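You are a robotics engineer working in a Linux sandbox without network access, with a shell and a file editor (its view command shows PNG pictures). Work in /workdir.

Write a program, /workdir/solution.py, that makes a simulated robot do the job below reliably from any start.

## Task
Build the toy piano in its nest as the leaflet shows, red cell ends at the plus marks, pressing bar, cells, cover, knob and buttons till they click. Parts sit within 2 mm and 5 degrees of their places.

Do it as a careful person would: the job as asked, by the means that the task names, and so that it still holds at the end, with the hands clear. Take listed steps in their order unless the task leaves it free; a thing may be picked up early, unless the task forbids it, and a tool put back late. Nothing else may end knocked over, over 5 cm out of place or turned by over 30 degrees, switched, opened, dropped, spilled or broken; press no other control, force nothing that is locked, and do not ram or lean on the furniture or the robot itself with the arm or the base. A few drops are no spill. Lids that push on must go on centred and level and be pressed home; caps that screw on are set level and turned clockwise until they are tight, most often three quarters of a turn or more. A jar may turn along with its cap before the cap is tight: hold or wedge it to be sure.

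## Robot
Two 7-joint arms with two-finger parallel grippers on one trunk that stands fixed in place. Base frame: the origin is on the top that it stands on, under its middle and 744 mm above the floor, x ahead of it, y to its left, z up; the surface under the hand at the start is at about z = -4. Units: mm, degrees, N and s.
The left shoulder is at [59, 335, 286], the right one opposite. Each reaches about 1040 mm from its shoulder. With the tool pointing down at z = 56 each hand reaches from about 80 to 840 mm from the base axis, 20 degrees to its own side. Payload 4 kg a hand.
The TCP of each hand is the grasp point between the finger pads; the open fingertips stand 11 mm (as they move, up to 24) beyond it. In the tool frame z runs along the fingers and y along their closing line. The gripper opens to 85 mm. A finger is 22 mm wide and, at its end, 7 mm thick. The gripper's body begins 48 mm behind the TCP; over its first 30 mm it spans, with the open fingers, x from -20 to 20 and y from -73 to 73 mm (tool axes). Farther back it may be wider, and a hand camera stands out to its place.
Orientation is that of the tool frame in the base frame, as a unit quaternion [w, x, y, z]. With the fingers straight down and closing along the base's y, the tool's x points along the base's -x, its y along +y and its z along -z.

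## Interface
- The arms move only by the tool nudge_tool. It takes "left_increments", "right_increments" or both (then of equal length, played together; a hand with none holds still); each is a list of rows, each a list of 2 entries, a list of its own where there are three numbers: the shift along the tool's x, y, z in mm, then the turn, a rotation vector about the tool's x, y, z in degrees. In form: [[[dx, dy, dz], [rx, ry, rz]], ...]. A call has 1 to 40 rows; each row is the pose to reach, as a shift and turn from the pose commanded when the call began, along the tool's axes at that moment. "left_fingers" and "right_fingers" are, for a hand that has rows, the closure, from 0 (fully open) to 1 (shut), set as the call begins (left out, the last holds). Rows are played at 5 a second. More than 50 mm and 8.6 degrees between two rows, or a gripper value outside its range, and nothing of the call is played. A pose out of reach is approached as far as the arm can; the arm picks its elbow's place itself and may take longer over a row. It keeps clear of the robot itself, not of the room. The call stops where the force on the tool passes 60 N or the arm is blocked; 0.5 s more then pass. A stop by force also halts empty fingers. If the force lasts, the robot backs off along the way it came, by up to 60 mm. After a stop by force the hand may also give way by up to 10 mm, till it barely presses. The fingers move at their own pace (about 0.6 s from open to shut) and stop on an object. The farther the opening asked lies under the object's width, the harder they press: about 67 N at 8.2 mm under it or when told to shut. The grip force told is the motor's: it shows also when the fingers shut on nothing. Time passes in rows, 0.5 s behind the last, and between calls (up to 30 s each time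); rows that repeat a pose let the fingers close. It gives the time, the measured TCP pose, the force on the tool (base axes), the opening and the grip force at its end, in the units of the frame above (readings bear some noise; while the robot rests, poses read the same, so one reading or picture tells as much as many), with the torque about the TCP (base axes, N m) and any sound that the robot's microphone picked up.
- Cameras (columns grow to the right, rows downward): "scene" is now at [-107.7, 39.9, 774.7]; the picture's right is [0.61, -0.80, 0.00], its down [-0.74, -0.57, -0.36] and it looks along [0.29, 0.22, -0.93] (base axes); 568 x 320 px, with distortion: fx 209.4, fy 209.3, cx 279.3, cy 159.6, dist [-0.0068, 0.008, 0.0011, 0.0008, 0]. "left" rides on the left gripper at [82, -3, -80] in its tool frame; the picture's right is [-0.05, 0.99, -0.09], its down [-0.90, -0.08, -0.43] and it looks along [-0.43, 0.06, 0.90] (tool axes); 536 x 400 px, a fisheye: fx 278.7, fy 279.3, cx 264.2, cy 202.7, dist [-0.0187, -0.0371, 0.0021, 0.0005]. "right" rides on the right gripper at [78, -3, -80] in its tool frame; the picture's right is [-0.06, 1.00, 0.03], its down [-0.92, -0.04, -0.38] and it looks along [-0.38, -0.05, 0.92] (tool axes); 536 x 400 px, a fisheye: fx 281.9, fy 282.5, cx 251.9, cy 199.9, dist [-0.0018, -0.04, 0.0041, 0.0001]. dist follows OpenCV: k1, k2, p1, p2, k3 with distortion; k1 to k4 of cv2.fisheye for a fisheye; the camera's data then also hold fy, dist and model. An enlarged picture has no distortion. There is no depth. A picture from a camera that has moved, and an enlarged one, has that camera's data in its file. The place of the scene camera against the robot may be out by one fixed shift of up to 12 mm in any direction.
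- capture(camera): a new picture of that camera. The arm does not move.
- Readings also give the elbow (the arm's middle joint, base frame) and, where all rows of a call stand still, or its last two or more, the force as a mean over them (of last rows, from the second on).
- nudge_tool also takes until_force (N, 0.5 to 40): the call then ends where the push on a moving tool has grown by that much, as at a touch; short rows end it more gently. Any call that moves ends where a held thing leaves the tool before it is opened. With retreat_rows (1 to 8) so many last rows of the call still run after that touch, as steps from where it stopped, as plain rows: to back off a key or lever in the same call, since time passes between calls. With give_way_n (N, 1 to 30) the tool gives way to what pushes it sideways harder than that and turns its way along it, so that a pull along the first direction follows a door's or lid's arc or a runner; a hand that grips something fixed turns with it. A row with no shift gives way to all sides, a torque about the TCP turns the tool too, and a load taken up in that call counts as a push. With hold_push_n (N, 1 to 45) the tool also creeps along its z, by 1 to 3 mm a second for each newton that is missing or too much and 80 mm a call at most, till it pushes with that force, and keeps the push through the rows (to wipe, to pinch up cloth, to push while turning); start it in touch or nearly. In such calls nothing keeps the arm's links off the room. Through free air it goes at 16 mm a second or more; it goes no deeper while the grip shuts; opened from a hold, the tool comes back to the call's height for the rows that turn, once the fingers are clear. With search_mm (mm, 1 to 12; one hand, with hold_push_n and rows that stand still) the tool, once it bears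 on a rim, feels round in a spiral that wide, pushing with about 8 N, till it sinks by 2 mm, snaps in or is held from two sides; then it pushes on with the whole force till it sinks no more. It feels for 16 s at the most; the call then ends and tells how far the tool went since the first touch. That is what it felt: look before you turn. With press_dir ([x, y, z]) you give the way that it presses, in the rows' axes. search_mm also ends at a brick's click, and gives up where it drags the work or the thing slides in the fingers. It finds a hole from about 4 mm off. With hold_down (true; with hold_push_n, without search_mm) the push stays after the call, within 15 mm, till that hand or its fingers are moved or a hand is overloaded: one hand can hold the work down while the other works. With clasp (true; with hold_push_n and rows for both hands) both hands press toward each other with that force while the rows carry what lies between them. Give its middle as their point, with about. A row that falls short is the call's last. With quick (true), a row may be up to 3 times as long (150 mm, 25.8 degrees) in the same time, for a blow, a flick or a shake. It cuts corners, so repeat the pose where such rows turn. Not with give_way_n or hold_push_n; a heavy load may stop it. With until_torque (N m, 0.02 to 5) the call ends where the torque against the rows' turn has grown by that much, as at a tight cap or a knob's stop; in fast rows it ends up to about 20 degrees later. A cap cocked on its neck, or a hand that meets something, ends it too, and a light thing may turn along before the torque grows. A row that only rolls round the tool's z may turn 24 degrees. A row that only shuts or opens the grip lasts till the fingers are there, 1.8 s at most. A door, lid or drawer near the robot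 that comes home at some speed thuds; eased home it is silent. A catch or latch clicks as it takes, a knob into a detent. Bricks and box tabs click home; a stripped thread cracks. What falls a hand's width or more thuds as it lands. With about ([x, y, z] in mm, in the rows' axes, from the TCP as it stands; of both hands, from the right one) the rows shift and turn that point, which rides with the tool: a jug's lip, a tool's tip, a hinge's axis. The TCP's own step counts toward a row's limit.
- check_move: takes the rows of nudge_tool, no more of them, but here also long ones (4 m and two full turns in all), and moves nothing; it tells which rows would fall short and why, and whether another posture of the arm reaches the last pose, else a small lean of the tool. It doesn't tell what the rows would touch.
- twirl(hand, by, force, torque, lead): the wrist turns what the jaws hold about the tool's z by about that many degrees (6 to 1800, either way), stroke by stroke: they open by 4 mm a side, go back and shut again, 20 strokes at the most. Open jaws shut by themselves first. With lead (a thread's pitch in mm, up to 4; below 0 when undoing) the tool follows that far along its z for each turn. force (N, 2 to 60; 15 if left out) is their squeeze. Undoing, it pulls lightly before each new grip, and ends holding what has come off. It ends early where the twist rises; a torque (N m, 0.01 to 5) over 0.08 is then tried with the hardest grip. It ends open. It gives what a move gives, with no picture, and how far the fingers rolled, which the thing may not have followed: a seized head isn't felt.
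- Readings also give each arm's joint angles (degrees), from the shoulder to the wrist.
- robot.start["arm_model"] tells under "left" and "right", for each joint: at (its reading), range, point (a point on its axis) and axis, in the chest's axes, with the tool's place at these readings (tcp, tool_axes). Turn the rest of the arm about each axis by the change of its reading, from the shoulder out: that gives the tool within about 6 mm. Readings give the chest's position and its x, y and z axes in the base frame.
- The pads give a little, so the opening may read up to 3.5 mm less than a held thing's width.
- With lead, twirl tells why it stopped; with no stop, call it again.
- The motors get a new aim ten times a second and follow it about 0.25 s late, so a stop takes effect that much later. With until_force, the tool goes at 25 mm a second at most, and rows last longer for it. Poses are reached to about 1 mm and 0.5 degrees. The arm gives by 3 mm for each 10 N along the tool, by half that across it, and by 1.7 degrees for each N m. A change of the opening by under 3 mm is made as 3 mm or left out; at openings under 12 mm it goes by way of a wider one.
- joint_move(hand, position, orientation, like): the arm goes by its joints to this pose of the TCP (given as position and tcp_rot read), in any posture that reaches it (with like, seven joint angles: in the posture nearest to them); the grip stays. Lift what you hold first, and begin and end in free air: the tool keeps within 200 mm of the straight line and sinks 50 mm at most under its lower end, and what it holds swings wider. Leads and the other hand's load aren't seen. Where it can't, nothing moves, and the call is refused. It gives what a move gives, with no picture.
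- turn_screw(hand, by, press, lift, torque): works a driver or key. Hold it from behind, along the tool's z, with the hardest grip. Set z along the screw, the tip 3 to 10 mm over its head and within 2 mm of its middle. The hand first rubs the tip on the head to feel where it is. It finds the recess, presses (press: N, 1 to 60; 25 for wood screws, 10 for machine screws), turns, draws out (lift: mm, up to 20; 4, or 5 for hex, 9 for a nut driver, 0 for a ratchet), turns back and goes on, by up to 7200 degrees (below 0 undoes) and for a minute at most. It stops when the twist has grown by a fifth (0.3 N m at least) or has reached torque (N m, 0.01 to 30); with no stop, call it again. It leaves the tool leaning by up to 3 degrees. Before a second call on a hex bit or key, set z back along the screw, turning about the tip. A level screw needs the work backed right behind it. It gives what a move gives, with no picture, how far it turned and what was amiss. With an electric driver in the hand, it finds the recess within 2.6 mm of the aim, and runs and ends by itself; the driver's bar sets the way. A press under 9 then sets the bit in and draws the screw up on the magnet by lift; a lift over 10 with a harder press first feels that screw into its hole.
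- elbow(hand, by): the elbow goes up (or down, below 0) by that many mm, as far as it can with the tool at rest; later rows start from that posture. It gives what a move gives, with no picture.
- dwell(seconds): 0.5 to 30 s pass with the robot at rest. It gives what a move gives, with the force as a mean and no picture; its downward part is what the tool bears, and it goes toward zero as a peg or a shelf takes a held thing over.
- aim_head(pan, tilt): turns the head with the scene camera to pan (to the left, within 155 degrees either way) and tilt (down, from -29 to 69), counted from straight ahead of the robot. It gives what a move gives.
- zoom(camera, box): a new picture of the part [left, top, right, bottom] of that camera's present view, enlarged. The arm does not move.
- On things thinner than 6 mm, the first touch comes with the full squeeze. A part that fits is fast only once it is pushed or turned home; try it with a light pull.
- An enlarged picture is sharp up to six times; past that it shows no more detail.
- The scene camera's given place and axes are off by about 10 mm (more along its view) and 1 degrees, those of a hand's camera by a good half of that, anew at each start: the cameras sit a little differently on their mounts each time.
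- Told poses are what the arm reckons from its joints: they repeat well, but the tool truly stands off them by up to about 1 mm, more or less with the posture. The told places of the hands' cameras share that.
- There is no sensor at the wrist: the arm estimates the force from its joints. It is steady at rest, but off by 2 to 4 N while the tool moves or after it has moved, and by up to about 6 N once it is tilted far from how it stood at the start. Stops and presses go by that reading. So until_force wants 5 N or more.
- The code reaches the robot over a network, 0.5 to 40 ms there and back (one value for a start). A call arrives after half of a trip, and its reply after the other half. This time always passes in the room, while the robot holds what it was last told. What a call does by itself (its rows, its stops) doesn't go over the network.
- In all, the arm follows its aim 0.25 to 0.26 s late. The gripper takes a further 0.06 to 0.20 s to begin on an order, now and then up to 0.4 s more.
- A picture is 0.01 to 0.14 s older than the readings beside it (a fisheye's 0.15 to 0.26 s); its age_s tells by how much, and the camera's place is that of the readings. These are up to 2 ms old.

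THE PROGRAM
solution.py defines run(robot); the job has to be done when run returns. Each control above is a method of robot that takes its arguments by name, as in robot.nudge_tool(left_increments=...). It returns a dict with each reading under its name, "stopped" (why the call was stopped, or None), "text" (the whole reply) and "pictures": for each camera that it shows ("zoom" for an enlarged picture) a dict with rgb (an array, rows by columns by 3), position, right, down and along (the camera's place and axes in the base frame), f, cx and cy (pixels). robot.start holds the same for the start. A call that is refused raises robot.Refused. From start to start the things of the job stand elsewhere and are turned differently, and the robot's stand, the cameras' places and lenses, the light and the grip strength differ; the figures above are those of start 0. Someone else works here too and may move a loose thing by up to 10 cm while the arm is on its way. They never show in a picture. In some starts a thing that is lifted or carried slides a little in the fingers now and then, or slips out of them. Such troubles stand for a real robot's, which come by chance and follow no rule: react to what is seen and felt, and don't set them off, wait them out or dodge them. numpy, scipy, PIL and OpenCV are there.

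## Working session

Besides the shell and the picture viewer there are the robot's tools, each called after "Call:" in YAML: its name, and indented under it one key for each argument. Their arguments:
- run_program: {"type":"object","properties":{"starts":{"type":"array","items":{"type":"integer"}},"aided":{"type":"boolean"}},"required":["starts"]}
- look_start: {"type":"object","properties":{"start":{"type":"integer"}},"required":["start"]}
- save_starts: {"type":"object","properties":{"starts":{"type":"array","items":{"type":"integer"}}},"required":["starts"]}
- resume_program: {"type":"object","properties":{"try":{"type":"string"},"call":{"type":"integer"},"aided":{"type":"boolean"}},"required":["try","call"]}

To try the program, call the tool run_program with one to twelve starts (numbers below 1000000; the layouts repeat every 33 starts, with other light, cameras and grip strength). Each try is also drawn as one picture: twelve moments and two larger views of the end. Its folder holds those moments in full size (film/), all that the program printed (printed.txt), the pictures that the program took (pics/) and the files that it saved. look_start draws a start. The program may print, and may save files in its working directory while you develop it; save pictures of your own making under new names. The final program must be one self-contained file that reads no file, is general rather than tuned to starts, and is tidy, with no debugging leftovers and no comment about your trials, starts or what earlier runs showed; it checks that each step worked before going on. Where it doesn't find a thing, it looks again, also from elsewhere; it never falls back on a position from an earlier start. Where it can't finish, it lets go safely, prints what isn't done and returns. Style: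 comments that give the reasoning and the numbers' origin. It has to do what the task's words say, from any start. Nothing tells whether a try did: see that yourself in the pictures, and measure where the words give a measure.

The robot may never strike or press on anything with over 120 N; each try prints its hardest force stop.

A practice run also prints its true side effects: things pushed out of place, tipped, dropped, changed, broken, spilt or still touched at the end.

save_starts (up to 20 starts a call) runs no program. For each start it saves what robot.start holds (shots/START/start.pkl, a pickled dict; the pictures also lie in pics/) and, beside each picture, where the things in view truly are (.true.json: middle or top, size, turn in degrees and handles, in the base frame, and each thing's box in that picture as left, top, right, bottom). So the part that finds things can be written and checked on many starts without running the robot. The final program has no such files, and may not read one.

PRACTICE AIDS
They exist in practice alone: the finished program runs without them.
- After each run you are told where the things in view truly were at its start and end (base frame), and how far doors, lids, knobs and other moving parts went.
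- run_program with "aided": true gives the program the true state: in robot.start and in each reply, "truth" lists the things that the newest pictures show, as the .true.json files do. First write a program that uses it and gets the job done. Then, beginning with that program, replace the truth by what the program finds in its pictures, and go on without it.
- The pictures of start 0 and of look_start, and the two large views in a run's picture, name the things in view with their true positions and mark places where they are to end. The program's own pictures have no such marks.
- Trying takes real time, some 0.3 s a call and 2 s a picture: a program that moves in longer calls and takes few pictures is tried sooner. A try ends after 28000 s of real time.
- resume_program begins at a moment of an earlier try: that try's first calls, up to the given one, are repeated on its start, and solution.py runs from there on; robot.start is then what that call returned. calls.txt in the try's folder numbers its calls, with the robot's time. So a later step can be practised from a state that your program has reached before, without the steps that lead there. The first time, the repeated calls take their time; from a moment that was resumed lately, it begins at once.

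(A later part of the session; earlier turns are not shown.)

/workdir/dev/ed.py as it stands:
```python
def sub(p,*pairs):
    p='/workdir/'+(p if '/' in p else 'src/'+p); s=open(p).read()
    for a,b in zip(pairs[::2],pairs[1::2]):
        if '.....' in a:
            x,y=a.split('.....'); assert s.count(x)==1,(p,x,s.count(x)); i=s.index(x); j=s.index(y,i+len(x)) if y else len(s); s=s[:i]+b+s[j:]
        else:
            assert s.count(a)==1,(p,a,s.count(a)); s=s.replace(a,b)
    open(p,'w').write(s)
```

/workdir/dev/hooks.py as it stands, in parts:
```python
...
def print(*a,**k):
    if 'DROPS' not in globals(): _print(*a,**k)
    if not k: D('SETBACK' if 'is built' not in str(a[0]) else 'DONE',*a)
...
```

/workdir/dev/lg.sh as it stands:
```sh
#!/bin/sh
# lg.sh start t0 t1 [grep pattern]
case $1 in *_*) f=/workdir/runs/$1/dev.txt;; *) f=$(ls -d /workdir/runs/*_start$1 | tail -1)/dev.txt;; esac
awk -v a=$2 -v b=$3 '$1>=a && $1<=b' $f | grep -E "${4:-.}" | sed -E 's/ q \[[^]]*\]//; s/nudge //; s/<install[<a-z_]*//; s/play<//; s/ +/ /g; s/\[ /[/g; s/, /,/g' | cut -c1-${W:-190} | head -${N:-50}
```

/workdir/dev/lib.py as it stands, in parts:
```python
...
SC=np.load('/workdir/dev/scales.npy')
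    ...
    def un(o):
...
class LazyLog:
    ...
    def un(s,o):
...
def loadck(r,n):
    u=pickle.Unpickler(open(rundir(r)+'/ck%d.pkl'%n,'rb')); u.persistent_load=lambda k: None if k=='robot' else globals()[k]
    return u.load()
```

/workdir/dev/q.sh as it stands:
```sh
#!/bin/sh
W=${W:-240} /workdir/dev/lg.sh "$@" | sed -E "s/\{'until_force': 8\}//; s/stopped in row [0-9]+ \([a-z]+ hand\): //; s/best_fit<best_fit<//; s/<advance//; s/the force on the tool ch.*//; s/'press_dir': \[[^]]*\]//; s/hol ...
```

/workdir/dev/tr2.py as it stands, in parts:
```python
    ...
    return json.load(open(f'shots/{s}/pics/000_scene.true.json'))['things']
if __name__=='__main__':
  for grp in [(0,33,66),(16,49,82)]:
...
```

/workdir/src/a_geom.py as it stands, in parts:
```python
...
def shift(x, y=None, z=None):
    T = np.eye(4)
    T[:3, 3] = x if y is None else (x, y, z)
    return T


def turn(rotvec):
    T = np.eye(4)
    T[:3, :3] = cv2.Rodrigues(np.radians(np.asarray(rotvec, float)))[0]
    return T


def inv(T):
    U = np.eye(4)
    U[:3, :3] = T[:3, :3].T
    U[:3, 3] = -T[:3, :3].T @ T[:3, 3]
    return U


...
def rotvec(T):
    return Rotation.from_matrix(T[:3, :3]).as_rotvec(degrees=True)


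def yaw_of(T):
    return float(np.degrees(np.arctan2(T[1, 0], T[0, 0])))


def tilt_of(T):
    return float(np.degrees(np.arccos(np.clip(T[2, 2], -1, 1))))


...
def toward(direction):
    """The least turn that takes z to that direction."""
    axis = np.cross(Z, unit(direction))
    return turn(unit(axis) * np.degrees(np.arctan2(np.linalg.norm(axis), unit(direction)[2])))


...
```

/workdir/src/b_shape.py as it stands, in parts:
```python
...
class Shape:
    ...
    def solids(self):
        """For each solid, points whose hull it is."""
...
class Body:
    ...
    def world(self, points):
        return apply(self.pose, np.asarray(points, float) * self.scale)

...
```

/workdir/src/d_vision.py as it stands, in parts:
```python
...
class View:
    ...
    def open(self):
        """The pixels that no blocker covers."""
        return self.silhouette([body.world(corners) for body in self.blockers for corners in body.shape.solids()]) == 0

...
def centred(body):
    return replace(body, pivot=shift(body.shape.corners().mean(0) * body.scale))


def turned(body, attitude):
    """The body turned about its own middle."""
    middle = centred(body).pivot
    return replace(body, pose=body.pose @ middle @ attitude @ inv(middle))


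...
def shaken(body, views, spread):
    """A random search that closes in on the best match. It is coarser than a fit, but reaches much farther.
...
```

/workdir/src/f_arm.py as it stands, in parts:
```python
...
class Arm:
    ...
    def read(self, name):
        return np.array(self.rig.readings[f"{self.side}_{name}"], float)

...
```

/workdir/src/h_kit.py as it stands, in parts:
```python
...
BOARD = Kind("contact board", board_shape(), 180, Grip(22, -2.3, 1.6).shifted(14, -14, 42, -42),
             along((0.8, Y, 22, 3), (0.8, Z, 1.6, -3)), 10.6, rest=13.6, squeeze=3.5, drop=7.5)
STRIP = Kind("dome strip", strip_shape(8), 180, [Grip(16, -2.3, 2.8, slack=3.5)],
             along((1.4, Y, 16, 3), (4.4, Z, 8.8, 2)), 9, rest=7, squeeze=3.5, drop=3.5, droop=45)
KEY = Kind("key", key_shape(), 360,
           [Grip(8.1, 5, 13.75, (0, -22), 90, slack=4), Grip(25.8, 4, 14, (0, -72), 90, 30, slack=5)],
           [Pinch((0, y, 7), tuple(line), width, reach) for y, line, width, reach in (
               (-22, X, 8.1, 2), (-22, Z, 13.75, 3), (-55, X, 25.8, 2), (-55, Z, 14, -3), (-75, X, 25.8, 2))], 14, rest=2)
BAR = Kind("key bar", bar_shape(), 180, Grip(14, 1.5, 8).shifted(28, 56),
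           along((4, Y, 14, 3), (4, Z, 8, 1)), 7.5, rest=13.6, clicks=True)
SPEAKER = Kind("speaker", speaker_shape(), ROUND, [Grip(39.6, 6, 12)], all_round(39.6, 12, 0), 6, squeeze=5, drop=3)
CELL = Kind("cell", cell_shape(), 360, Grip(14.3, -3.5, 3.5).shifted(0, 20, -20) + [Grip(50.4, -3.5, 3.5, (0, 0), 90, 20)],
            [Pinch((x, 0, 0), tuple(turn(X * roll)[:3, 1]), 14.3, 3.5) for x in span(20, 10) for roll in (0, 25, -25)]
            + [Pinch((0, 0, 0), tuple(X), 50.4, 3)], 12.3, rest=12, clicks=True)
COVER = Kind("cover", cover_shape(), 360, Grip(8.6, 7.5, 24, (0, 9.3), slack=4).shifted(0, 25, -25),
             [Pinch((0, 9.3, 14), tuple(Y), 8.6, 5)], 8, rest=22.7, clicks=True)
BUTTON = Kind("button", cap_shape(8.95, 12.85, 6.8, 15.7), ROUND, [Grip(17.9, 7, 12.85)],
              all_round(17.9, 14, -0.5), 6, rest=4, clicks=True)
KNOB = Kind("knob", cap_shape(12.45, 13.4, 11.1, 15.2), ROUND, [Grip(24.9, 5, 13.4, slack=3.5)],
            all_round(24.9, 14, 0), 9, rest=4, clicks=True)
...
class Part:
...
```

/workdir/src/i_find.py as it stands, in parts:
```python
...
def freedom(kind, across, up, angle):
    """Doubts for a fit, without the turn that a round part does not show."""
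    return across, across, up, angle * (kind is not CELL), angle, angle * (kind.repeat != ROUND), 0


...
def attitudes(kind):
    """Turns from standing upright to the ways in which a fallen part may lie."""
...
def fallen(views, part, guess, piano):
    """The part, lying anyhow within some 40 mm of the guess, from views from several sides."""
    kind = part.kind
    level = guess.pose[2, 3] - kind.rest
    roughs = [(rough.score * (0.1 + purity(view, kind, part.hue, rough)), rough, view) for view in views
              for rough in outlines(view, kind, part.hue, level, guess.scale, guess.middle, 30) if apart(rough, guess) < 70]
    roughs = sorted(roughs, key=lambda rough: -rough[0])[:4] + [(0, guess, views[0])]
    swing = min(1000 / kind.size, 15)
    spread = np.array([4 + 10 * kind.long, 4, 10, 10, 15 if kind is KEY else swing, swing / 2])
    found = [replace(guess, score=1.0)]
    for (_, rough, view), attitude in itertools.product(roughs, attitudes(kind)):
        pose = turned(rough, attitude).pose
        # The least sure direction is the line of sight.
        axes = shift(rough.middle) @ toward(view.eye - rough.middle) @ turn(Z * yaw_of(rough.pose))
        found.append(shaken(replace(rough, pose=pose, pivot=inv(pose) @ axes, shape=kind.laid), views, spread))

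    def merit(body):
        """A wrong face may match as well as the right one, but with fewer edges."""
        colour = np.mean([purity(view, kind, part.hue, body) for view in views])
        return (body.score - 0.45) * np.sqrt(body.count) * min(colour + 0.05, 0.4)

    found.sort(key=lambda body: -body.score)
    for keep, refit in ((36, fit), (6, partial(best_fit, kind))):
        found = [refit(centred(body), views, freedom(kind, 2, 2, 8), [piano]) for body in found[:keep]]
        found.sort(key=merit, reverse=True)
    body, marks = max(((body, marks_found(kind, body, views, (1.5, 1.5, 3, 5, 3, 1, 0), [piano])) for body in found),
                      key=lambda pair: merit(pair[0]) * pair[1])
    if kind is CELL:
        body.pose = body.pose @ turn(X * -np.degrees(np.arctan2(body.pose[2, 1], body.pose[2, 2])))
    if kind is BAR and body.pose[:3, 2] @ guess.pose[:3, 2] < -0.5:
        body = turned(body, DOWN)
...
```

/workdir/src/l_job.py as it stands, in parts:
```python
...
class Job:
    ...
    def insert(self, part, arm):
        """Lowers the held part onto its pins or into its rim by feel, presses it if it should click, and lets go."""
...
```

View /workdir/v/a.png

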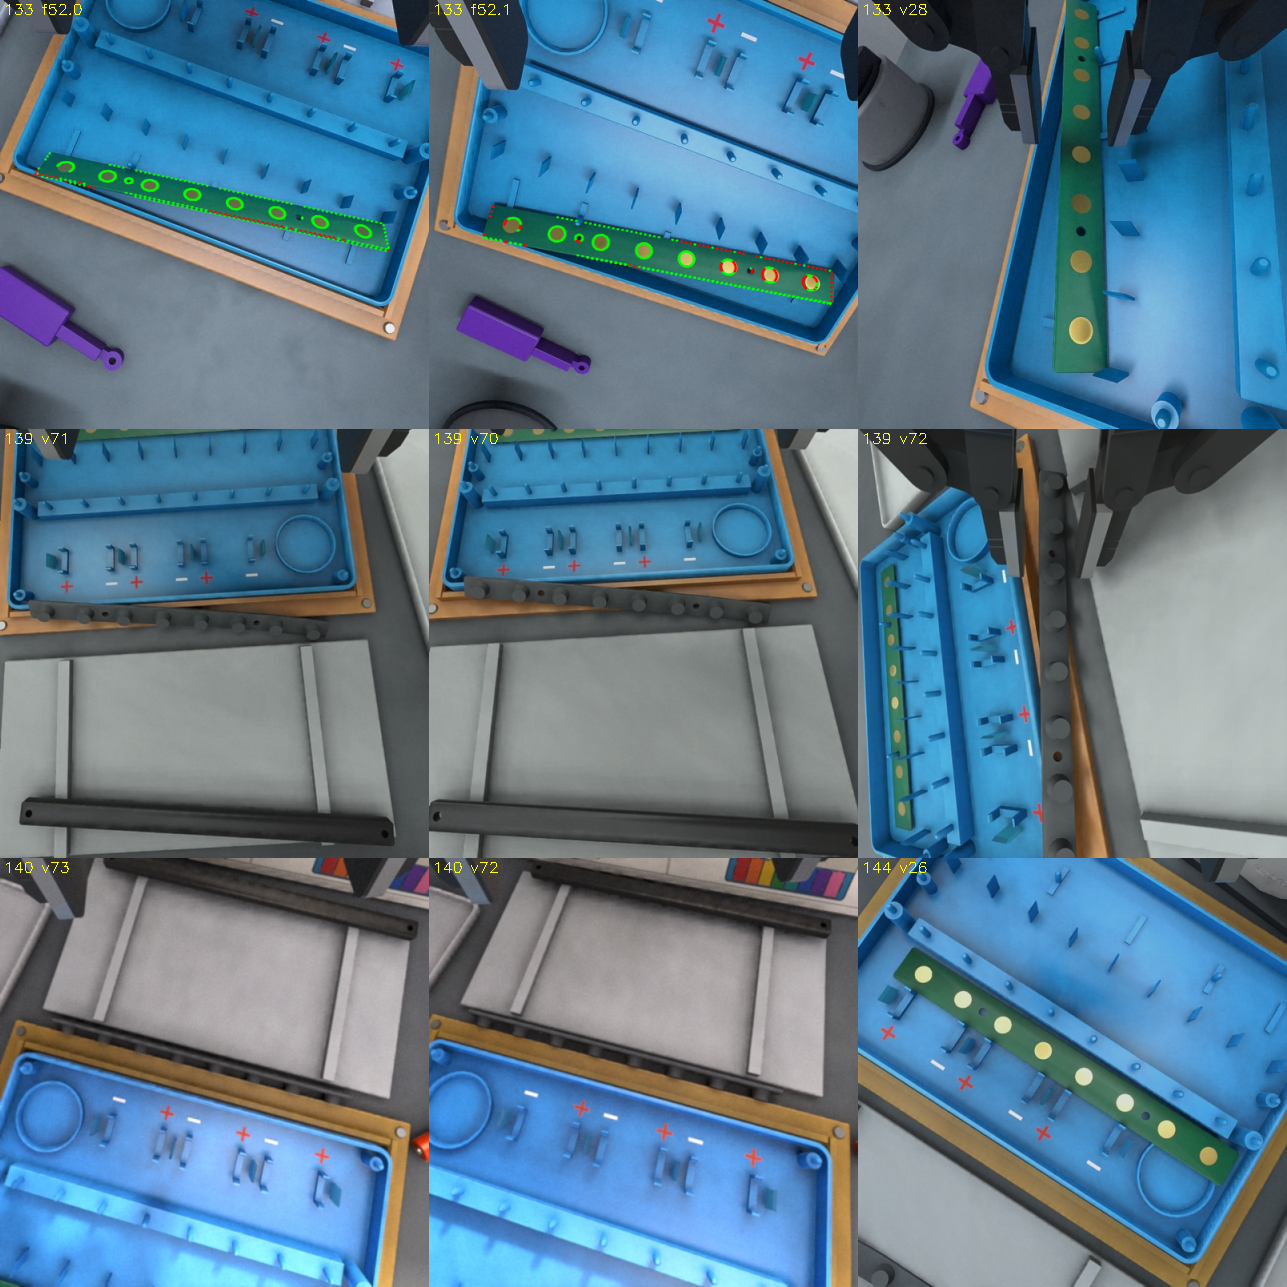

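```bash
cd /workdir; sed -n '/^@dataclass/,$p' src/d_vision.py; cat dev/t11.py; cat dev/t12.py
```

```text
@dataclass
class Edges:
    """The edge points of a body that a view shows, each with the picture's edges across it."""
    view: View
    index: np.ndarray
    points: np.ndarray
    uv: np.ndarray
    normal: np.ndarray
    mm_per_px: np.ndarray
    offsets: np.ndarray = None
    strength: np.ndarray = None

    def moved(self, body):
        """How far each point goes along its normal, in pixels, when the body stands so."""
        return np.sum((self.view.project(body.world(self.points))[0] - self.uv) * self.normal, axis=1)


def visible_edges(body, view, others=()):
    eye = body.local(view.eye)
    points, facing, outline = body.shape.seen_from(eye)
    # A rounded edge is sharp only as an outline; seen face on, its place depends on the light.
    facing &= outline | (body.shape.rows[:, 12] < 0.7)
    uv, depth = view.project(body.world(points))
    index = np.flatnonzero(facing & view.shows(uv) & (depth > 20))
    index = index[~body.shape.hides(points[index], eye)]
    index = index[~view.blocked(body.world(points[index]), others)]
    along = view.project(body.world(points[index] + 0.1 * body.shape.rows[index, 3:6]))[0] - uv[index]
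    lengthwise = np.linalg.norm(along, axis=1) * depth[index] / view.f > 0.025
    index, along = index[lengthwise], unit(along[lengthwise])
    return Edges(view, index, points[index], uv[index], along[:, ::-1] * (1, -1), depth[index] / view.f)


def find_edges(edges, reach, keep=6):
    """Notes the sharpest colour steps within reach (mm) across each edge point."""
    half = int(np.clip(reach / np.median(edges.mm_per_px), 3, 70)) + 2
    steps = np.arange(-half, half + 1)
    line = edges.uv[:, None] + steps[None, :, None] * edges.normal[:, None]
    along = (edges.normal[:, ::-1] * (1, -1))[:, None]
    profile = sum(sample(edges.view.smooth, line + along * k) for k in (-1.2, 0, 1.2)) / 3
    slope = np.linalg.norm(profile[:, 2:] - profile[:, :-2], axis=2) / 2
    before, middle, after = slope[:, :-2], slope[:, 1:-1], slope[:, 2:]
    peaks = np.where((middle >= before) & (middle > after), middle, 0)
    where = steps[2:-2] + 0.5 * (before - after) / np.minimum(before - 2 * middle + after, -1e-6) * (peaks > 0)
    best = np.argsort(-peaks, axis=1)[:, :keep]
    edges.offsets = np.take_along_axis(where, best, axis=1)
    peaks = np.take_along_axis(peaks, best, axis=1)
    edges.strength = peaks ** 4 / (peaks ** 4 + edges.view.grain ** 4) * (0.6 + 0.4 * peaks / (peaks + 10))
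    return edges


def nearest_edges(edges, moved, width):
    """For each point, the miss (mm) to its likeliest edge, and that edge's weight."""
    miss = (edges.offsets - moved[:, None]) * edges.mm_per_px[:, None]
    width = np.maximum(width, 0.7 * edges.mm_per_px)[:, None]
    weight = edges.strength * np.exp(-0.5 * (miss / width) ** 2)
    best = np.argmax(weight, axis=1)[:, None]
    return np.take_along_axis(miss, best, 1)[:, 0], np.take_along_axis(weight, best, 1)[:, 0]


def nudged(body, x):
    """The body shifted and turned along its pivot's axes, and scaled."""
    move = body.pivot @ shift(x[:3]) @ turn(x[3:6]) @ inv(body.pivot)
    return replace(body, pose=body.pose @ move, scale=body.scale + x[6])


def centred(body):
    return replace(body, pivot=shift(body.shape.corners().mean(0) * body.scale))


def turned(body, attitude):
    """The body turned about its own middle."""
    middle = centred(body).pivot
    return replace(body, pose=body.pose @ middle @ attitude @ inv(middle))


def rescaled(body, view, scale):
    """The body at another scale, and so much nearer or farther that it looks the same."""
    return replace(body.carried(shift((body.pose[:3, 3] - view.eye) * (scale / body.scale - 1))), scale=scale)


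def fit(body, views, doubt, others=(), search=None, widths=(1.2, 0.6, 0.3, 0.2)):
    """Moves the body until its edges lie on those of the views.

    doubt: how far its x, y, z, three turns and scale may be off (0: not at all).
    search: ranges of the same seven values to be tried out in full beforehand.
    """
    doubt = np.array(doubt, float)
    free = np.flatnonzero(doubt)
    x = np.zeros(7)

    def gather(reach):
        here = nudged(body, x)
        found = [visible_edges(here, view, others) for view in views]
        found = [find_edges(e, reach) for e in found if len(e.index) > 3]
        slopes = [np.column_stack([e.moved(nudged(body, x + 1e-3 * row)) for row in np.eye(7)]) * 1e3
                  for e in found]
        return found, slopes

    if search is not None:
        tries = np.array(list(itertools.product(*[np.atleast_1d(r) for r in search])), np.float32)
        found, slopes = gather(1.0)
        if found:
            reach = max(np.percentile((np.abs(J) @ np.abs(tries).max(0)) * e.mm_per_px, 90)
                        for e, J in zip(found, slopes))
            x = tries[np.argmax(sum(votes(find_edges(e, reach + 1, 12), J, tries, widths[0] * 0.6)
                                    for e, J in zip(found, slopes)))].astype(float)
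    for width in widths:
        found, slopes = gather(2.5 * width)
        if not found:
            return replace(body, score=0.0, count=0)
        J = np.vstack([J * e.mm_per_px[:, None] for e, J in zip(found, slopes)])[:, free]
        # An edge is placed to about a pixel, and neighbouring points err alike: hence 0.3 mm at best.
        noise = np.concatenate([np.hypot(0.3, 1.5 * e.mm_per_px) for e in found])
        begin = x.copy()
        for _ in range(5):
            pairs = [nearest_edges(e, S @ (x - begin), width) for e, S in zip(found, slopes)]
            miss, weight = (np.concatenate(a) for a in zip(*pairs))
            weighted = J.T * (weight / noise ** 2)
            normal = weighted @ J + np.diag(doubt[free] ** -2)
            x[free] += np.linalg.solve(normal, weighted @ miss - x[free] / doubt[free] ** 2)
    return replace(nudged(body, x), score=float(np.mean(np.minimum(weight / 0.4, 1))), count=len(weight))


def votes(edges, slopes, tries, width):
    """For each small move to be tried, how well the edge points would then meet the picture's edges."""
    some = slice(None, None, max(1, len(edges.index) // 250))
    steps = np.arange(-72, 73)
    width = np.maximum(width / edges.mm_per_px[some], 1.0)[:, None, None]
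    table = np.max(edges.strength[some, :, None]
                   * np.exp(-0.5 * ((edges.offsets[some, :, None] - steps) / width) ** 2), axis=1)
    total = np.zeros(len(tries))
    for row, slope in zip(table, slopes[some].astype(np.float32)):
        total += row[np.clip(np.rint(tries @ slope).astype(int) + 72, 0, 144)]
    return total


def closeness(edges, moves, width):
    """From 0 to 1, how near each edge point comes to an edge that runs its way, for moves by (point, u or v, try)."""
    u, v = np.clip(edges.uv[..., None] + moves + 0.5, 0, edges.view.size[:, None] - 1).astype(int).swapaxes(0, 1)
    direction = np.rint(np.arctan2(edges.normal[:, 1:], edges.normal[:, :1]) * 8 / np.pi).astype(int) % 8
    return 1 / (1 + (edges.view.edge_distances[direction, v, u] * edges.mm_per_px[:, None] / width) ** 2)


def shaken(body, views, spread):
    """A random search that closes in on the best match. It is coarser than a fit, but reaches much farther.

    spread: the likely errors of the body's x, y, z and three turns.
    """
    chance = np.random.default_rng(0)
    sparse = replace(body, shape=body.shape.only(slice(None, None, 1 + len(body.shape.rows) // 200)))
    found = [visible_edges(sparse, view) for view in views]
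    slopes = [np.stack([e.view.project(nudged(body, row).world(e.points))[0] - e.uv for row in np.eye(7)[:6]], axis=-1)
              for e in found]
    best = np.zeros((1, 6))
    for share, width in ((1, 3), (0.45, 2), (0.2, 1.2), (0.08, 0.8)):
        tries = chance.choice(best, 1200) + chance.normal(size=(1200, 6)) * spread * share
        total = sum(closeness(e, slope @ tries.T, width).sum(0) for e, slope in zip(found, slopes))
        best = tries[np.argsort(-total)[:15]]
    return replace(nudged(body, np.append(best[0], 0)), score=total.max() / (1 + sum(len(e.index) for e in found)))


def span(reach, step):
    count = int(round(reach / step))
    return np.arange(-count, count + 1) * step


exec(open('/workdir/dev/lib.py').read())
for r in sys.argv[1:]:
  for d in sorted(glob.glob('/workdir/runs/'+r+'*')):
    L=LazyLog(os.path.basename(d)); n=len(BAR.shape.rows); out=[]
    idx=[i for i,e in enumerate(L.raw) if e[0]=='fit' and 'best_fit<measure' in e[3] and len(e[1]['body']['shape']['rows'])==n]
    for i in idx[:2]:
        _,a,res,who=L[i]; line='%s f%d old %.2f'%(d[-11:],i,res.score)
        for grey in (False,True):
            sh=copy.copy(BAR.shape); sh.grey=grey; line+=' |'
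            for dx in (0,-3,3,-6,6):
                b=replace(a['body'],shape=sh,pose=a['body'].pose@shift(X*dx))
                f=best_fit(BAR,b,a['views'],a['doubt'],widths=a['widths'],search=a['search'])
                end=max((X*116,-X*116),key=lambda p:sum(v.sees(res.world(p+Z*8)[None])[0] for v in a['views']))
                e=res.local(f.world(end))-end; line+=' %4.1f,%4.1f'%(e[0],e[2])
            line+=' %.2f'%f.score
        print(line)
exec(open('/workdir/dev/lib.py').read())
kinds={len(k.shape.rows):k for k in (BOARD,KEY,BAR,SPEAKER,CELL,COVER,BUTTON,KNOB)}
for r in sys.argv[1:]:
  for d in sorted(glob.glob('/workdir/runs/'+r+'*')):
    L=LazyLog(os.path.basename(d))
    for i,e in enumerate(L.raw):
      if e[0]=='fit' and 'best_fit<take' in e[3] and e[2]['score']<0.82 and len(e[2]['shape']['rows']) in kinds and len(e[1]['views'])==2:
        _,a,res,who=L[i]; kind=kinds[len(res.shape.rows)]; views=a['views']
        swing=min(1000/kind.size,15)
        start=centred(replace(res,pose=flat(*res.pose[:3,3],yaw_of(res.pose))))
        f=best_fit(kind,shaken(start,views,np.array(freedom(kind,2,5,swing)[:6])*(1,1,1,1,1,.3)),views,a['doubt'],a['others'])
        t=[t for t in L.truth(views[-1].n) if np.linalg.norm(t['centre']-res.middle)<15]
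        print(d[-11:],i,kind.name,'old %.2f'%res.score,res.count,'new %.2f'%f.score,f.count,*[('| %.1f %.0f'%(np.linalg.norm(b.middle-t[0]['centre']),tilt_of(b.pose))) for b in (res,f) if t],'| true tilt',t and t[0]['tilt'])
```

```bash
cd /workdir; mkdir -p dev/fs; cat > dev/mkfs.py <<'EOF'
# collects FALLEN events with truth into dev/fs
exec(open('/workdir/dev/lib.py').read())
import re
for r in sys.argv[1:]:
  for d in sorted(glob.glob('/workdir/runs/'+r+'*')):
    ev=[];cnt={}
    for l in open(d+'/dev.txt'):
        if (m:=re.search(r'FALLEN #(\d+) (.*?) \[.* cpu \d+ (\[.*\])',l)):
            t=eval(m[3]); k=(m[2],str([np.round(np.array(c)/6).tolist() for c,_ in t])); cnt[k]=cnt.get(k,0)+1
            if cnt[k]<=2: ev.append((int(m[1]),m[2]))
    if not ev: continue
    L=LazyLog(os.path.basename(d))
    for i,name in ev:
        e=L.raw[i]; tr=[t for v in e[1]['views'] for t in L.ev(v['n'])[2] or []]
        words=name.split(); tr=[t for t in tr if t['name'].split()[-1]==words[-1 if words[0]!='cell' else 0] and (words[-1] not in('key','button') or t['name'].split()[0]==words[0])]
        g=L.un(e[1]['guess']); tr=sorted(tr,key=lambda t:np.linalg.norm((t['centre']-g.middle)[:2]))
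        t=tr[0] if tr and np.linalg.norm((tr[0]['centre']-g.middle)[:2])<60 else None
        pickle.dump((e,name,t),open('/workdir/dev/fs/%s_%d.pkl'%(os.path.basename(d),i),'wb'))
    del L
EOF
cat > dev/t14.py <<'EOF'
# t14.py pattern k n [-v]: evaluates fallen() on dev/fs
exec(open('/workdir/dev/lib.py').read())
import re
KINDS={k.name:k for k in (BOARD,STRIP,KEY,BAR,SPEAKER,CELL,COVER,BUTTON,KNOB)}
def load(f):
    e,name,t=pickle.load(open(f,'rb')); L=object.__new__(LazyLog); L.memo={}; return L.un(e),name,t
def err(b,t):
    if t is None: return 99,99
    p=b.world(np.vstack(b.shape.solids())); dt=abs(tilt_of(b.pose)-t['tilt'])
    if 'bar' in t['name']: dt=min(dt,abs(180-tilt_of(b.pose)-t['tilt']))
    return min(np.linalg.norm((p.min(0)+p.max(0))/2-t['centre']),np.linalg.norm(b.middle-t['centre'])), 0 if 'cell' in t['name'] else dt
if __name__=='__main__':
  for f in sorted(glob.glob('/workdir/dev/fs/*.pkl'))[int(sys.argv[2])::int(sys.argv[3])]:
    (_,a,old,_),name,t=load(f)
    if not re.search(sys.argv[1],name+' '+f): continue
    p=Part(name,KINDS[a['kind']],None,hue=a['hue'],astray=True); t0=time.time()
    new=fallen(a['views'],p,a['guess'],a['others'][0])
    print(os.path.basename(f)[:-4].replace('start',''),name.split()[-1],'old %.2f %.0f %.0f'%(old.score,*err(old,t)),'new %.2f %.0f %.0f'%(new.score,*err(new,t)),'%.0f'%(time.time()-t0),flush=True)
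EOF
python dev/mkfs.py 016 017 018 024 025 026 027 030 031; ls dev/fs | wc -l
cat > /tmp/e.py <<'EOF'
import sys; sys.path.insert(0,'/workdir/dev')
from ed import sub
sub('i_find.py','''    found = [replace(guess, score=1.0)]
    for (_, rough, view), attitude.....    def merit''','''
    def sought(body, view, heading, share):
        """The least sure direction is the line of sight."""
        axes = shift(body.middle) @ toward(view.eye - body.middle) @ turn(Z * heading)
        return shaken(replace(body, pivot=inv(body.pose) @ axes, shape=kind.laid), views, spread * share)

    def refined(bodies, refit):
        return [refit(centred(body), views, freedom(kind, 2, 2, 8), [piano]) for body in bodies]

''','''    found.sort(key=lambda body: -body.score)
    for keep, refit in.....    body, marks = max''','''    found = [sought(turned(rough, attitude), view, yaw_of(rough.pose), 1)
             for (_, rough, view), attitude in itertools.product(roughs, attitudes(kind))]
    found.sort(key=lambda body: -body.score)
    found = sorted(refined([guess] + found[:35], fit), key=merit, reverse=True)[:6]
    # A pose that suits one view may still be off along that view's line of sight.
    found += refined([sought(body, view, yaw_of(body.pose), 0.5) for body in found[:3] for view in views], fit)
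    found = refined(sorted(found, key=merit, reverse=True)[:8], partial(best_fit, kind))
''')
EOF
python /tmp/e.py; export OMP_NUM_THREADS=1; timeout 550 python dev/t14.py 'board|strip' 0 2 > /tmp/a.txt & timeout 550 python dev/t14.py 'board|strip' 1 2 > /tmp/b.txt; wait; sort /tmp/a.txt /tmp/b.txt > /tmp/c.txt; wc -l /tmp/c.txt; awk '!($9<3 && $10<6 && $8>0.45 && $5<3) && !($5==99 && $8<0.3)' /tmp/c.txt
```

```text
167
89 /tmp/c.txt
016_33_185 strip old 0.81 99 99 new 0.81 99 99 14
017_29_50 board old 0.38 2 1 new 0.40 2 1 6
018_29_50 board old 0.35 0 0 new 0.35 0 0 5
025_30_11 board old 0.92 99 99 new 0.92 99 99 5
025_30_3 board old 0.92 99 99 new 0.92 99 99 5
026_20_3 board old 0.98 99 99 new 0.98 99 99 6
027_30_15 board old 0.93 99 99 new 0.93 99 99 6
027_30_20 board old 0.94 99 99 new 0.94 99 99 6
031_133_156 board old 0.80 5 4 new 0.80 5 4 6
031_133_190 strip old 0.37 5 3 new 0.37 5 3 17
031_133_44 board old 0.42 5 1 new 0.42 5 1 6
031_133_52 board old 0.63 5 2 new 0.63 5 2 6
031_138_51 board old 0.42 1 1 new 0.42 1 1 7
031_139_123 strip old 0.42 2 3 new 0.42 2 3 16
031_139_137 strip old 0.43 1 2 new 0.43 1 2 15
031_140_124 strip old 0.29 2 6 new 0.29 2 6 14
031_142_111 strip old 0.45 3 0 new 0.45 3 0 13
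031_144_163 strip old 0.70 3 1 new 0.70 3 1 15
```

```bash
cd /workdir; W=170 N=40 dev/q.sh 031_start133 0 175 'fit#|PARTS|SETB' | head -36; sed -n '/^def calibrate/,/^def read_leaflet/p' src/g_setup.py
```

```text
 13.8 fit#1 base_from_hand<calibrate<run [0] sc 0.89 n 2394 d [-1.27 0.29 0. ] [-0.13 -0.34 0.47] s 0.963
 26.2 fit#3 base_from_hand<calibrate<run [1] sc 0.89 n 2477 d [0.74 0.9 0. ] [0.61 -0.05 0.54] s 0.964
 30.3 fit#5 base_from_hand<calibrate<run [2] sc 0.89 n 2295 d [0.52 0.71 0. ] [0.39 0.15 0.35] s 0.962
 32.4 fit#7 calibrate<run<run [3] sc 1.00 n 439 d [-2.3 -0. 10.79] [0. 0. 0.] s 1.000
 32.4 fit#8 calibrate<run<run [3] sc 0.98 n 439 d [-0.02 -0. 0.01] [0. 0. 0.] s 1.000
 34.0 fit#10 calibrate<run<run [4] sc 0.98 n 435 d [-2.14 -0.01 10.75] [0. 0. 0.] s 1.000
 34.0 fit#11 calibrate<run<run [4] sc 0.91 n 435 d [-0.23 -0.01 0.09] [0. 0. 0.] s 1.000
 55.1 fit#13 base_from_hand<calibrate<run [5] sc 0.90 n 2571 d [0.55 0.52 0. ] [-0.13 -0. -0.13] s 1.032
 67.3 fit#15 base_from_hand<calibrate<run [6] sc 0.86 n 2369 d [-2.8 -0.48 0. ] [0.82 -1.28 -0.49] s 1.039
 69.3 fit#17 calibrate<run<run [7] sc 0.99 n 444 d [0.45 0.22 4.89] [0. 0. 0.] s 1.000
 69.3 fit#18 calibrate<run<run [7] sc 0.90 n 444 d [-0.21 0.03 0.04] [0. 0. 0.] s 1.000
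 70.7 fit#20 calibrate<run<run [8] sc 1.00 n 439 d [0.71 0.23 4.43] [0. 0. 0.] s 1.000
 70.7 fit#21 calibrate<run<run [8] sc 0.98 n 439 d [-0.06 0.02 0.02] [0. 0. 0.] s 1.000
 75.2 fit#23 read_leaflet<run<run [9] sc 0.99 n 939 d [-2.62 -3.26 0. ] [0.11 0.74 0.72] s 0.926
 153.6 PARTS ['contact board','dome strip','red key','orange key','yellow key','green key','teal key','blue key','purple key','pink key','key bar','speaker','cell 1','cel
 162.5 fit#35 inspect [19] sc 0.99 n 440 d [0.02 0. 0.41] [0.52 -0.01 0. ] s 0.999
 171.1 fit#37 take [19,20] sc 0.63 n 847 d [-0.01 -0.01 0.23] [-0. 0. 0.] s 0.999
 171.1 fit#38 take [19,20] sc 0.57 n 847 d [-0.67 -1.13 0.8 ] [-1.08 -0.79 0.18] s 0.999
 171.1 fit#39 second_opinion [19,20] sc 0.66 n 924 d [0.43 0.52 -1.2 ] [0.92 1.36 0.04] s 0.999
 171.1 fit#40 take [20] sc 0.93 n 407 d [-1.59 -1.22 -0.29] [0.01 -0.39 -0.02] s 0.999
def calibrate(arm, base, doubt, count):
    """Looks at the base from count places and at the hand's own pads; gives the base and its marks' redness."""
    places = []
    for distance in (250, 300, 360, 430):
        if len(places) < 8:
            places += arm.outlooks(base.world((0, -10, 8)), distance)
    sights, been, redness, hue = [], [], 0, None
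    while places and len(sights) < count and len(been) < count + 3:
        def novelty(T):
            gaps = [gap(T @ arm.mount, U @ arm.mount) for U in been]
            return min([min(d, 200) + min(angle, 110) for d, angle in gaps], default=0) - 3 * arm.effort(T)

        been.append(places.pop(int(np.argmax([novelty(T) for T in places]))))
        with suppress(Setback):
            arm.travel(been[-1], WIDE)
            view = arm.look(around(base.world((0, -10, 8)), 150))
            seen = base_from_hand(view, base.pose)
            if seen.score > 0.62 and seen.count > 600:
                sights.append((view.pose @ inv(arm.correction), seen.carried(inv(view.pose))))
                redness += redness_of_marks(view, seen)
                hue = view.hue_at(seen.world([(x, -25, 0) for x in span(110, 5)]))
    if len(sights) < count - 1:
        raise Setback(f"the {arm.side} camera does not make out the base")
    arm.correction, _ = solve_mount(arm, base, doubt, sights, [])
    # Views from above hardly tell how far back along the fingers the camera sits; the pads do.
    pads = []
    for opening in (70, 48, 59, 80):
        if len(pads) < 2:
            arm.grip(opening)
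            view = arm.look(around(arm.pose[:3, 3], opening / 2 + 25))
            hand = view.blockers.pop()
            for reach, step, widths in ((12, 1.5, (2, 1)), (3, 0.5, (0.6, 0.3, 0.2))):
                hand = fit(hand, [view], (9, 9, 9, 0, 0, 0, 0), search=[span(reach, step)] * 3 + [0] * 4, widths=widths)
            if hand.score > 0.75:
                pads.append((inv(view.pose) @ hand.pose)[:3, 3])
    arm.correction, base = solve_mount(arm, base, doubt, sights, pads)
    return replace(base, shape=base_shape(), hue=hue), redness
```

```bash
cd /workdir; sed -n '1,/^def calibrate/p' src/g_setup.py; cat > /tmp/t.py <<'EOF'
exec(open('/workdir/dev/lib.py').read())
import re
for d in sorted(glob.glob('/workdir/runs/03[01]_*')+glob.glob('/workdir/runs/024_*')):
    txt=open(d+'/dev.txt').read(); ck=int(re.search(r'TRY ck(\d+)',txt)[1]); j=loadck(os.path.basename(d),ck); s=int(d.split('start')[1])
    sc={'left':[],'right':[]}; side={}
    for m in re.finditer(r'view (\d+) (left|right)',txt): side[m[1]]=m[2]
    for m in re.finditer(r'fit#\d+ take\S* \[(\d+), (\d+)\] sc (\S+)',txt):
        if side[m[1]]==side[m[2]]: sc[side[m[1]]].append(float(m[3]))
    print(s,'%.3f %.3f'%(j.piano.scale,SC[s%33]),*['%s%s'%(a.correction[:3,3].round(1),rotvec(a.correction).round(1)) for a in j.arms],*['%.2f'%np.median(v) if v else '-' for v in sc.values()])
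EOF
python /tmp/t.py | sed -E 's/ +/ /g'
```

```text
# ---------------------------------------------------------------------------
# Setting up: where the base and the leaflet are, and how the hand cameras truly sit.
# ---------------------------------------------------------------------------
def blueness(view):
    r, g, b = view.smooth.transpose(2, 0, 1)
    return np.clip((b - r) / (b + r + 10) * 10 - 1, 0, 1) * (g > r)


def base_outline(view, guess, reach, yaws, scales):
    """The base by its blue silhouette."""
    block = Shape()
    block.box((-128, -99, 0), (128, 75, 16), edges=False)
    plan = Plan(view, guess[2, 3] + 12, guess[:3, 3], reach + 200, 2 + reach / 400)
    layers = [(plan.sources(blueness(view), 0.08), block.solids())]
    return max((match_outline(plan, layers, Body(block, guess, scale), reach, yaws)[0] for scale in scales),
               key=lambda body: body.score)


def base_from_head(rig):
    """Good to some 25 mm. The player's side faces the robot, so the base's x points about along -y."""
    picture = rig.robot.start["pictures"]["scene"]
    for pan in (0, 45, -45, None):
        base = base_outline(View(picture, camera_pose(picture)), flat(350, 0, 6, 0), 560, span(44, 2) - 90, (0.95, 1.03))
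        if base.score > 0.3:
            return base
        if pan is not None:
            rig.call("aim_head", pan=pan, tilt=62)
            picture = rig.call("capture", camera="scene")["pictures"]["scene"]
    raise Setback("the base is nowhere to be seen")


def base_from_hand(view, guess):
    """The base in one picture. Its size stands in for its distance, which only a second place can tell apart."""
    rough = base_outline(view, guess, 60, yaw_of(guess) + span(9, 1.5), 1 + span(0.15, 0.025))
    return fit(replace(rough, shape=base_shape()), [view], (5, 5, 0, 1, 1, 2, 0.03), widths=(1.5, 1, 0.6, 0.3, 0.2),
               search=(span(4, 1), span(4, 1), 0, 0, 0, span(1, 0.5), span(0.024, 0.008)))


def solve_mount(arm, base, doubt, sights, pads):
    """The camera's correction, and the level base, that agree best with all that was seen.

    sights: pairs of the camera's told pose and the base in the camera's frame.
    pads: places of the TCP in the camera's frame. The arm's own errors are about 0.3 mm and 0.07 degrees.
    """
    def unpack(x):
        return shift(x[:3]) @ turn(x[3:6]), nudged(base, np.r_[x[6:9], 0, 0, x[9:]])

    def misses(x):
        correction, body = unpack(x)
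        rows = [x / np.r_[10, 10, 10, 1, 1, 1, doubt]]
        for told, seen in sights:
            pose = seen.pose.copy()
            pose[:3, 3] *= body.scale / seen.scale
            miss = inv(body.pose) @ told @ correction @ pose
            rows += [miss[:3, 3] / 0.3, rotvec(miss) / 0.07]
        return np.concatenate(rows + [apply(arm.told_mount @ correction, p) / 0.35 for p in pads])

    return unpack(least_squares(misses, np.zeros(11), loss="soft_l1", f_scale=3).x)


def redness_of_marks(view, base):
    """For each cell's place, how much redder its right mark is than its left: plus is red, minus is white."""
    points = base.world([(x + g * MARK_X + d, MARK_Y, 0) for x in CELL_X for g in (-1, 1) for d in (-2, 0, 2)])
    r, g, _ = sample(view.smooth, view.project(points)[0]).T
    redness = ((r - g) / (r + g + 10)).reshape(3, 2, 3).mean(2)
    return (redness[:, 1] - redness[:, 0]) * view.sees(points).reshape(3, 6).all(1)


def read_leaflet(arms, base):
    """The sheet, and the hues that it shows for the keys, the buttons and the knob, from left to right."""
    room, block = arms[0].room, Shape()
    block.box(on_panel(-128, -100) - on_panel(0, -68), on_panel(128, -36) - on_panel(0, -68), edges=False)
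    frame = room.leaflet @ turn(X * 60)
    point = apply(frame, on_panel(0, 0))
    places = [(arm, T) for arm in arms for T in arm.outlooks(point, 300)]
    for side in (0, 0.6, -0.6, 0):
        def cost(place):
            askew = np.linalg.norm(unit((place[1] @ place[0].mount)[:3, 3] - point) - unit(frame[:3, 2] + side * frame[:3, 0]))
            return 60 * askew + place[0].effort(place[1])

        arm, T = places.pop(int(np.argmin([cost(place) for place in places])))
        with suppress(Setback):
            arm.travel(T, WIDE)
            view = arm.look(around(point, 125))
            level = view.carried(inv(frame))
            # The row of keys is the one solid block of strong colour on the sheet's lower part.
            plan = Plan(level, 0, on_panel(0, -68), 130, 1)
            layers = [(plan.sources(np.clip(view.hsv[..., 1] / 0.15 - 2, 0, 1), 0.08), block.solids())]
            row = max((match_outline(plan, layers, Body(block, shift(on_panel(0, -68)), scale), 60, [0])[0]
                       for scale in 1 + span(0.14, 0.02)), key=lambda body: body.score)
            sheet = Body(leaflet_shape(), shift(row.world(-on_panel(0, -68))), row.scale)
            sheet = fit(sheet, [level], (5, 5, 0, 1, 2, 2, 0.03), widths=(1.5, 1, 0.6, 0.5),
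                        search=(span(6, 1), span(5, 1), 0, 0, 0, span(1.5, 0.5), span(0.04, 0.01))).carried(frame)
            if sheet.score > 0.7:
                sheet = rescaled(sheet, view, sheet.scale * (view.eye[2] - room.table) / (view.eye[2] - sheet.pose[2, 3]))
                spots = [(x, -68) for x in KEY_X] + [(x, -14) for x in SOCKET_X] + [(94, 27)]
                if view.sees(sheet.world([on_panel(*spot) for spot in spots])).all():
                    return sheet, [view.hue_at(sheet.world(around(on_panel(*spot), 1.2))) for spot in spots]
    raise Setback("the leaflet cannot be read")


def calibrate(arm, base, doubt, count):
17 1.018 1.020 [ 2.4 5.3 -2.9][-0.8 0.1 -0.2] [1.2 1. 8.1][ 0.1 -0.3 0.4] 0.86 0.88
18 0.934 0.930 [-0.9 -1.1 3.1][ 0.1 -1.1 0.1] [-4.5 -5.1 7.7][ 0.3 0.2 -0.7] 0.83 -
20 1.046 1.047 [ 3.5 -2.4 -1.5][ 0.1 -0.4 1. ] [ 2.4 4. -6.1][ 0.8 -0.1 1.1] 0.97 -
23 1.006 1.007 [-2.1 -2. -1.8][0.2 0.2 0.4] [ 2.5 -2.6 10.5][-0.1 0.3 -0.3] 0.88 0.91
26 0.999 1.000 [ 0.3 -2.6 -6.2][ 0.1 -0.1 0.4] [ 4.4 -3.5 -1.2][0.2 0.7 0.3] 0.89 0.90
28 1.021 1.024 [ 1.9 3.3 -8.7][ 0.3 0.1 -0.1] [-3.4 0.9 8.8][ 0.6 0.3 -0. ] - 0.90
38 0.952 0.952 [-2.8 4.4 -4.1][0.2 0.5 0.2] [-0.5 5. -0.4][ 0.1 -0.4 0.6] 0.86 -
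40 0.945 0.943 [-3.9 -9.3 5.5][0.3 0.5 0.1] [ 5. -0.6 4.5][ 0.2 -0.2 -0.1] 0.89 -
49 0.949 0.950 [ 0.6 -0.2 3.4][-0.5 0.1 0.1] [ 0.3 7.5 -3.1][ 0. -0.6 0.2] 0.89 0.92
100 0.999 1.000 [-2.1 2. -4.5][-0.4 0.1 0.1] [ 2.3 -4.5 -8. ][ 0.1 -0.2 -0. ] 0.85 0.92
102 1.023 1.024 [-1.6 0.3 5.5][-0.1 -0. 0.8] [ 2. 11.3 2.3][-0.4 0.2 -0.1] 0.85 0.95
104 0.952 0.952 [-1.3 -1.6 8.9][ 0.1 -0.2 -0.3] [ 4.6 -0.9 11. ][-0.1 -0. 0.9] 0.89 0.93
106 0.941 0.943 [-2. -3.4 -3. ][-0.2 0.1 -0.2] [ 3. -0.1 7.3][-0.4 -0.4 0.4] 0.91 0.88
108 1.007 1.008 [ 3.4 -2.7 -1.9][-0.7 -0.4 -0.2] [ 8. -1.9 2. ][-0.2 -0.6 0.7] 0.87 0.91
115 0.954 0.950 [-0.7 4.2 -3.7][ 0. -0.1 -0.3] [ 0. -2.5 -4. ][ 0.9 -0. 0.3] 0.97 -
117 0.930 0.930 [0.7 0.8 3.6][-0.3 0.1 0.4] [4.2 0.3 8.9][-0.1 -0.7 0.3] 0.89 -
119 1.045 1.047 [ 0.7 6.3 10.3][ 0.2 -0.1 0.2] [-0.5 4.4 -3.9][0.1 0. 0.4] 0.87 -
129 0.948 0.950 [ 7.7 -1.5 0. ][-0.1 0.5 0.1] [ 4. -1.6 2.4][0.6 0.4 0.3] 0.92 0.84
131 1.027 1.024 [-0.4 3.5 7.2][0.6 0.5 0.6] [ 1.2 0.3 -1. ][-0.2 0.2 -0.3] 0.89 0.81
133 0.999 1.000 [6.3 4.8 5.1][ 1. -0.6 -0.3] [ 0.5 2.2 -10.9][-0.1 0.4 -0.6] 0.63 0.91
134 0.977 0.978 [-2.5 0.4 -6.7][-0.1 -0.1 -0.2] [ -1.1 0.4 -12.7][-0.4 0.1 0.6] 0.83 0.86
135 1.022 1.024 [-3.7 -6.3 3.9][-0.1 0.5 -0.2] [ 0.9 -2.9 9.1][-0.1 1. -0. ] 0.68 -
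136 1.024 1.024 [-0.6 4.1 -8.7][-0.1 -0.3 0.2] [ 1.8 7.1 -4.5][ 0.1 -0.2 0.5] - 0.91
137 0.952 0.952 [0.9 4.3 3.6][-0.2 -0.1 0.4] [ 1.5 -2.1 -6.1][-0.8 0.2 0.3] 0.85 -
138 1.025 1.025 [ 3.5 -0.9 6.1][-0.1 0.1 -0.5] [ 1.8 -0.6 0.3][ 0.5 -0. -0.4] 0.86 0.95
139 0.944 0.943 [ 1.7 -2.5 -4.6][-0.1 0.1 -0.3] [-2.7 2.3 -9. ][-0.2 -0.5 0.2] - 0.90
140 0.977 0.977 [ 2.3 2.1 -9.1][ 0.4 -0.1 -0.5] [4.5 3.1 9.9][ 0.2 -0.2 0. ] - 0.85
141 1.006 1.008 [-1.6 -2.4 5.9][0.2 0.1 0.2] [1. 1.5 2.9][ 0.3 -0.4 -0.4] - 0.88
142 0.943 0.946 [-2.4 0.3 6.6][-0.2 -0.4 0.5] [-1.4 -0.4 6. ][-0.2 0. 0.3] - 0.89
143 0.978 0.979 [-5.5 2.3 3.5][ 0.2 0.2 -0.1] [-2.2 3. 2.6][-0.2 -0.1 0.7] - 0.93
144 0.986 0.985 [ 5.1 -0.3 7.6][ 0.5 0.3 -0.5] [-2.1 -1.7 -8.5][-0.4 -0.3 1. ] - 0.93
```

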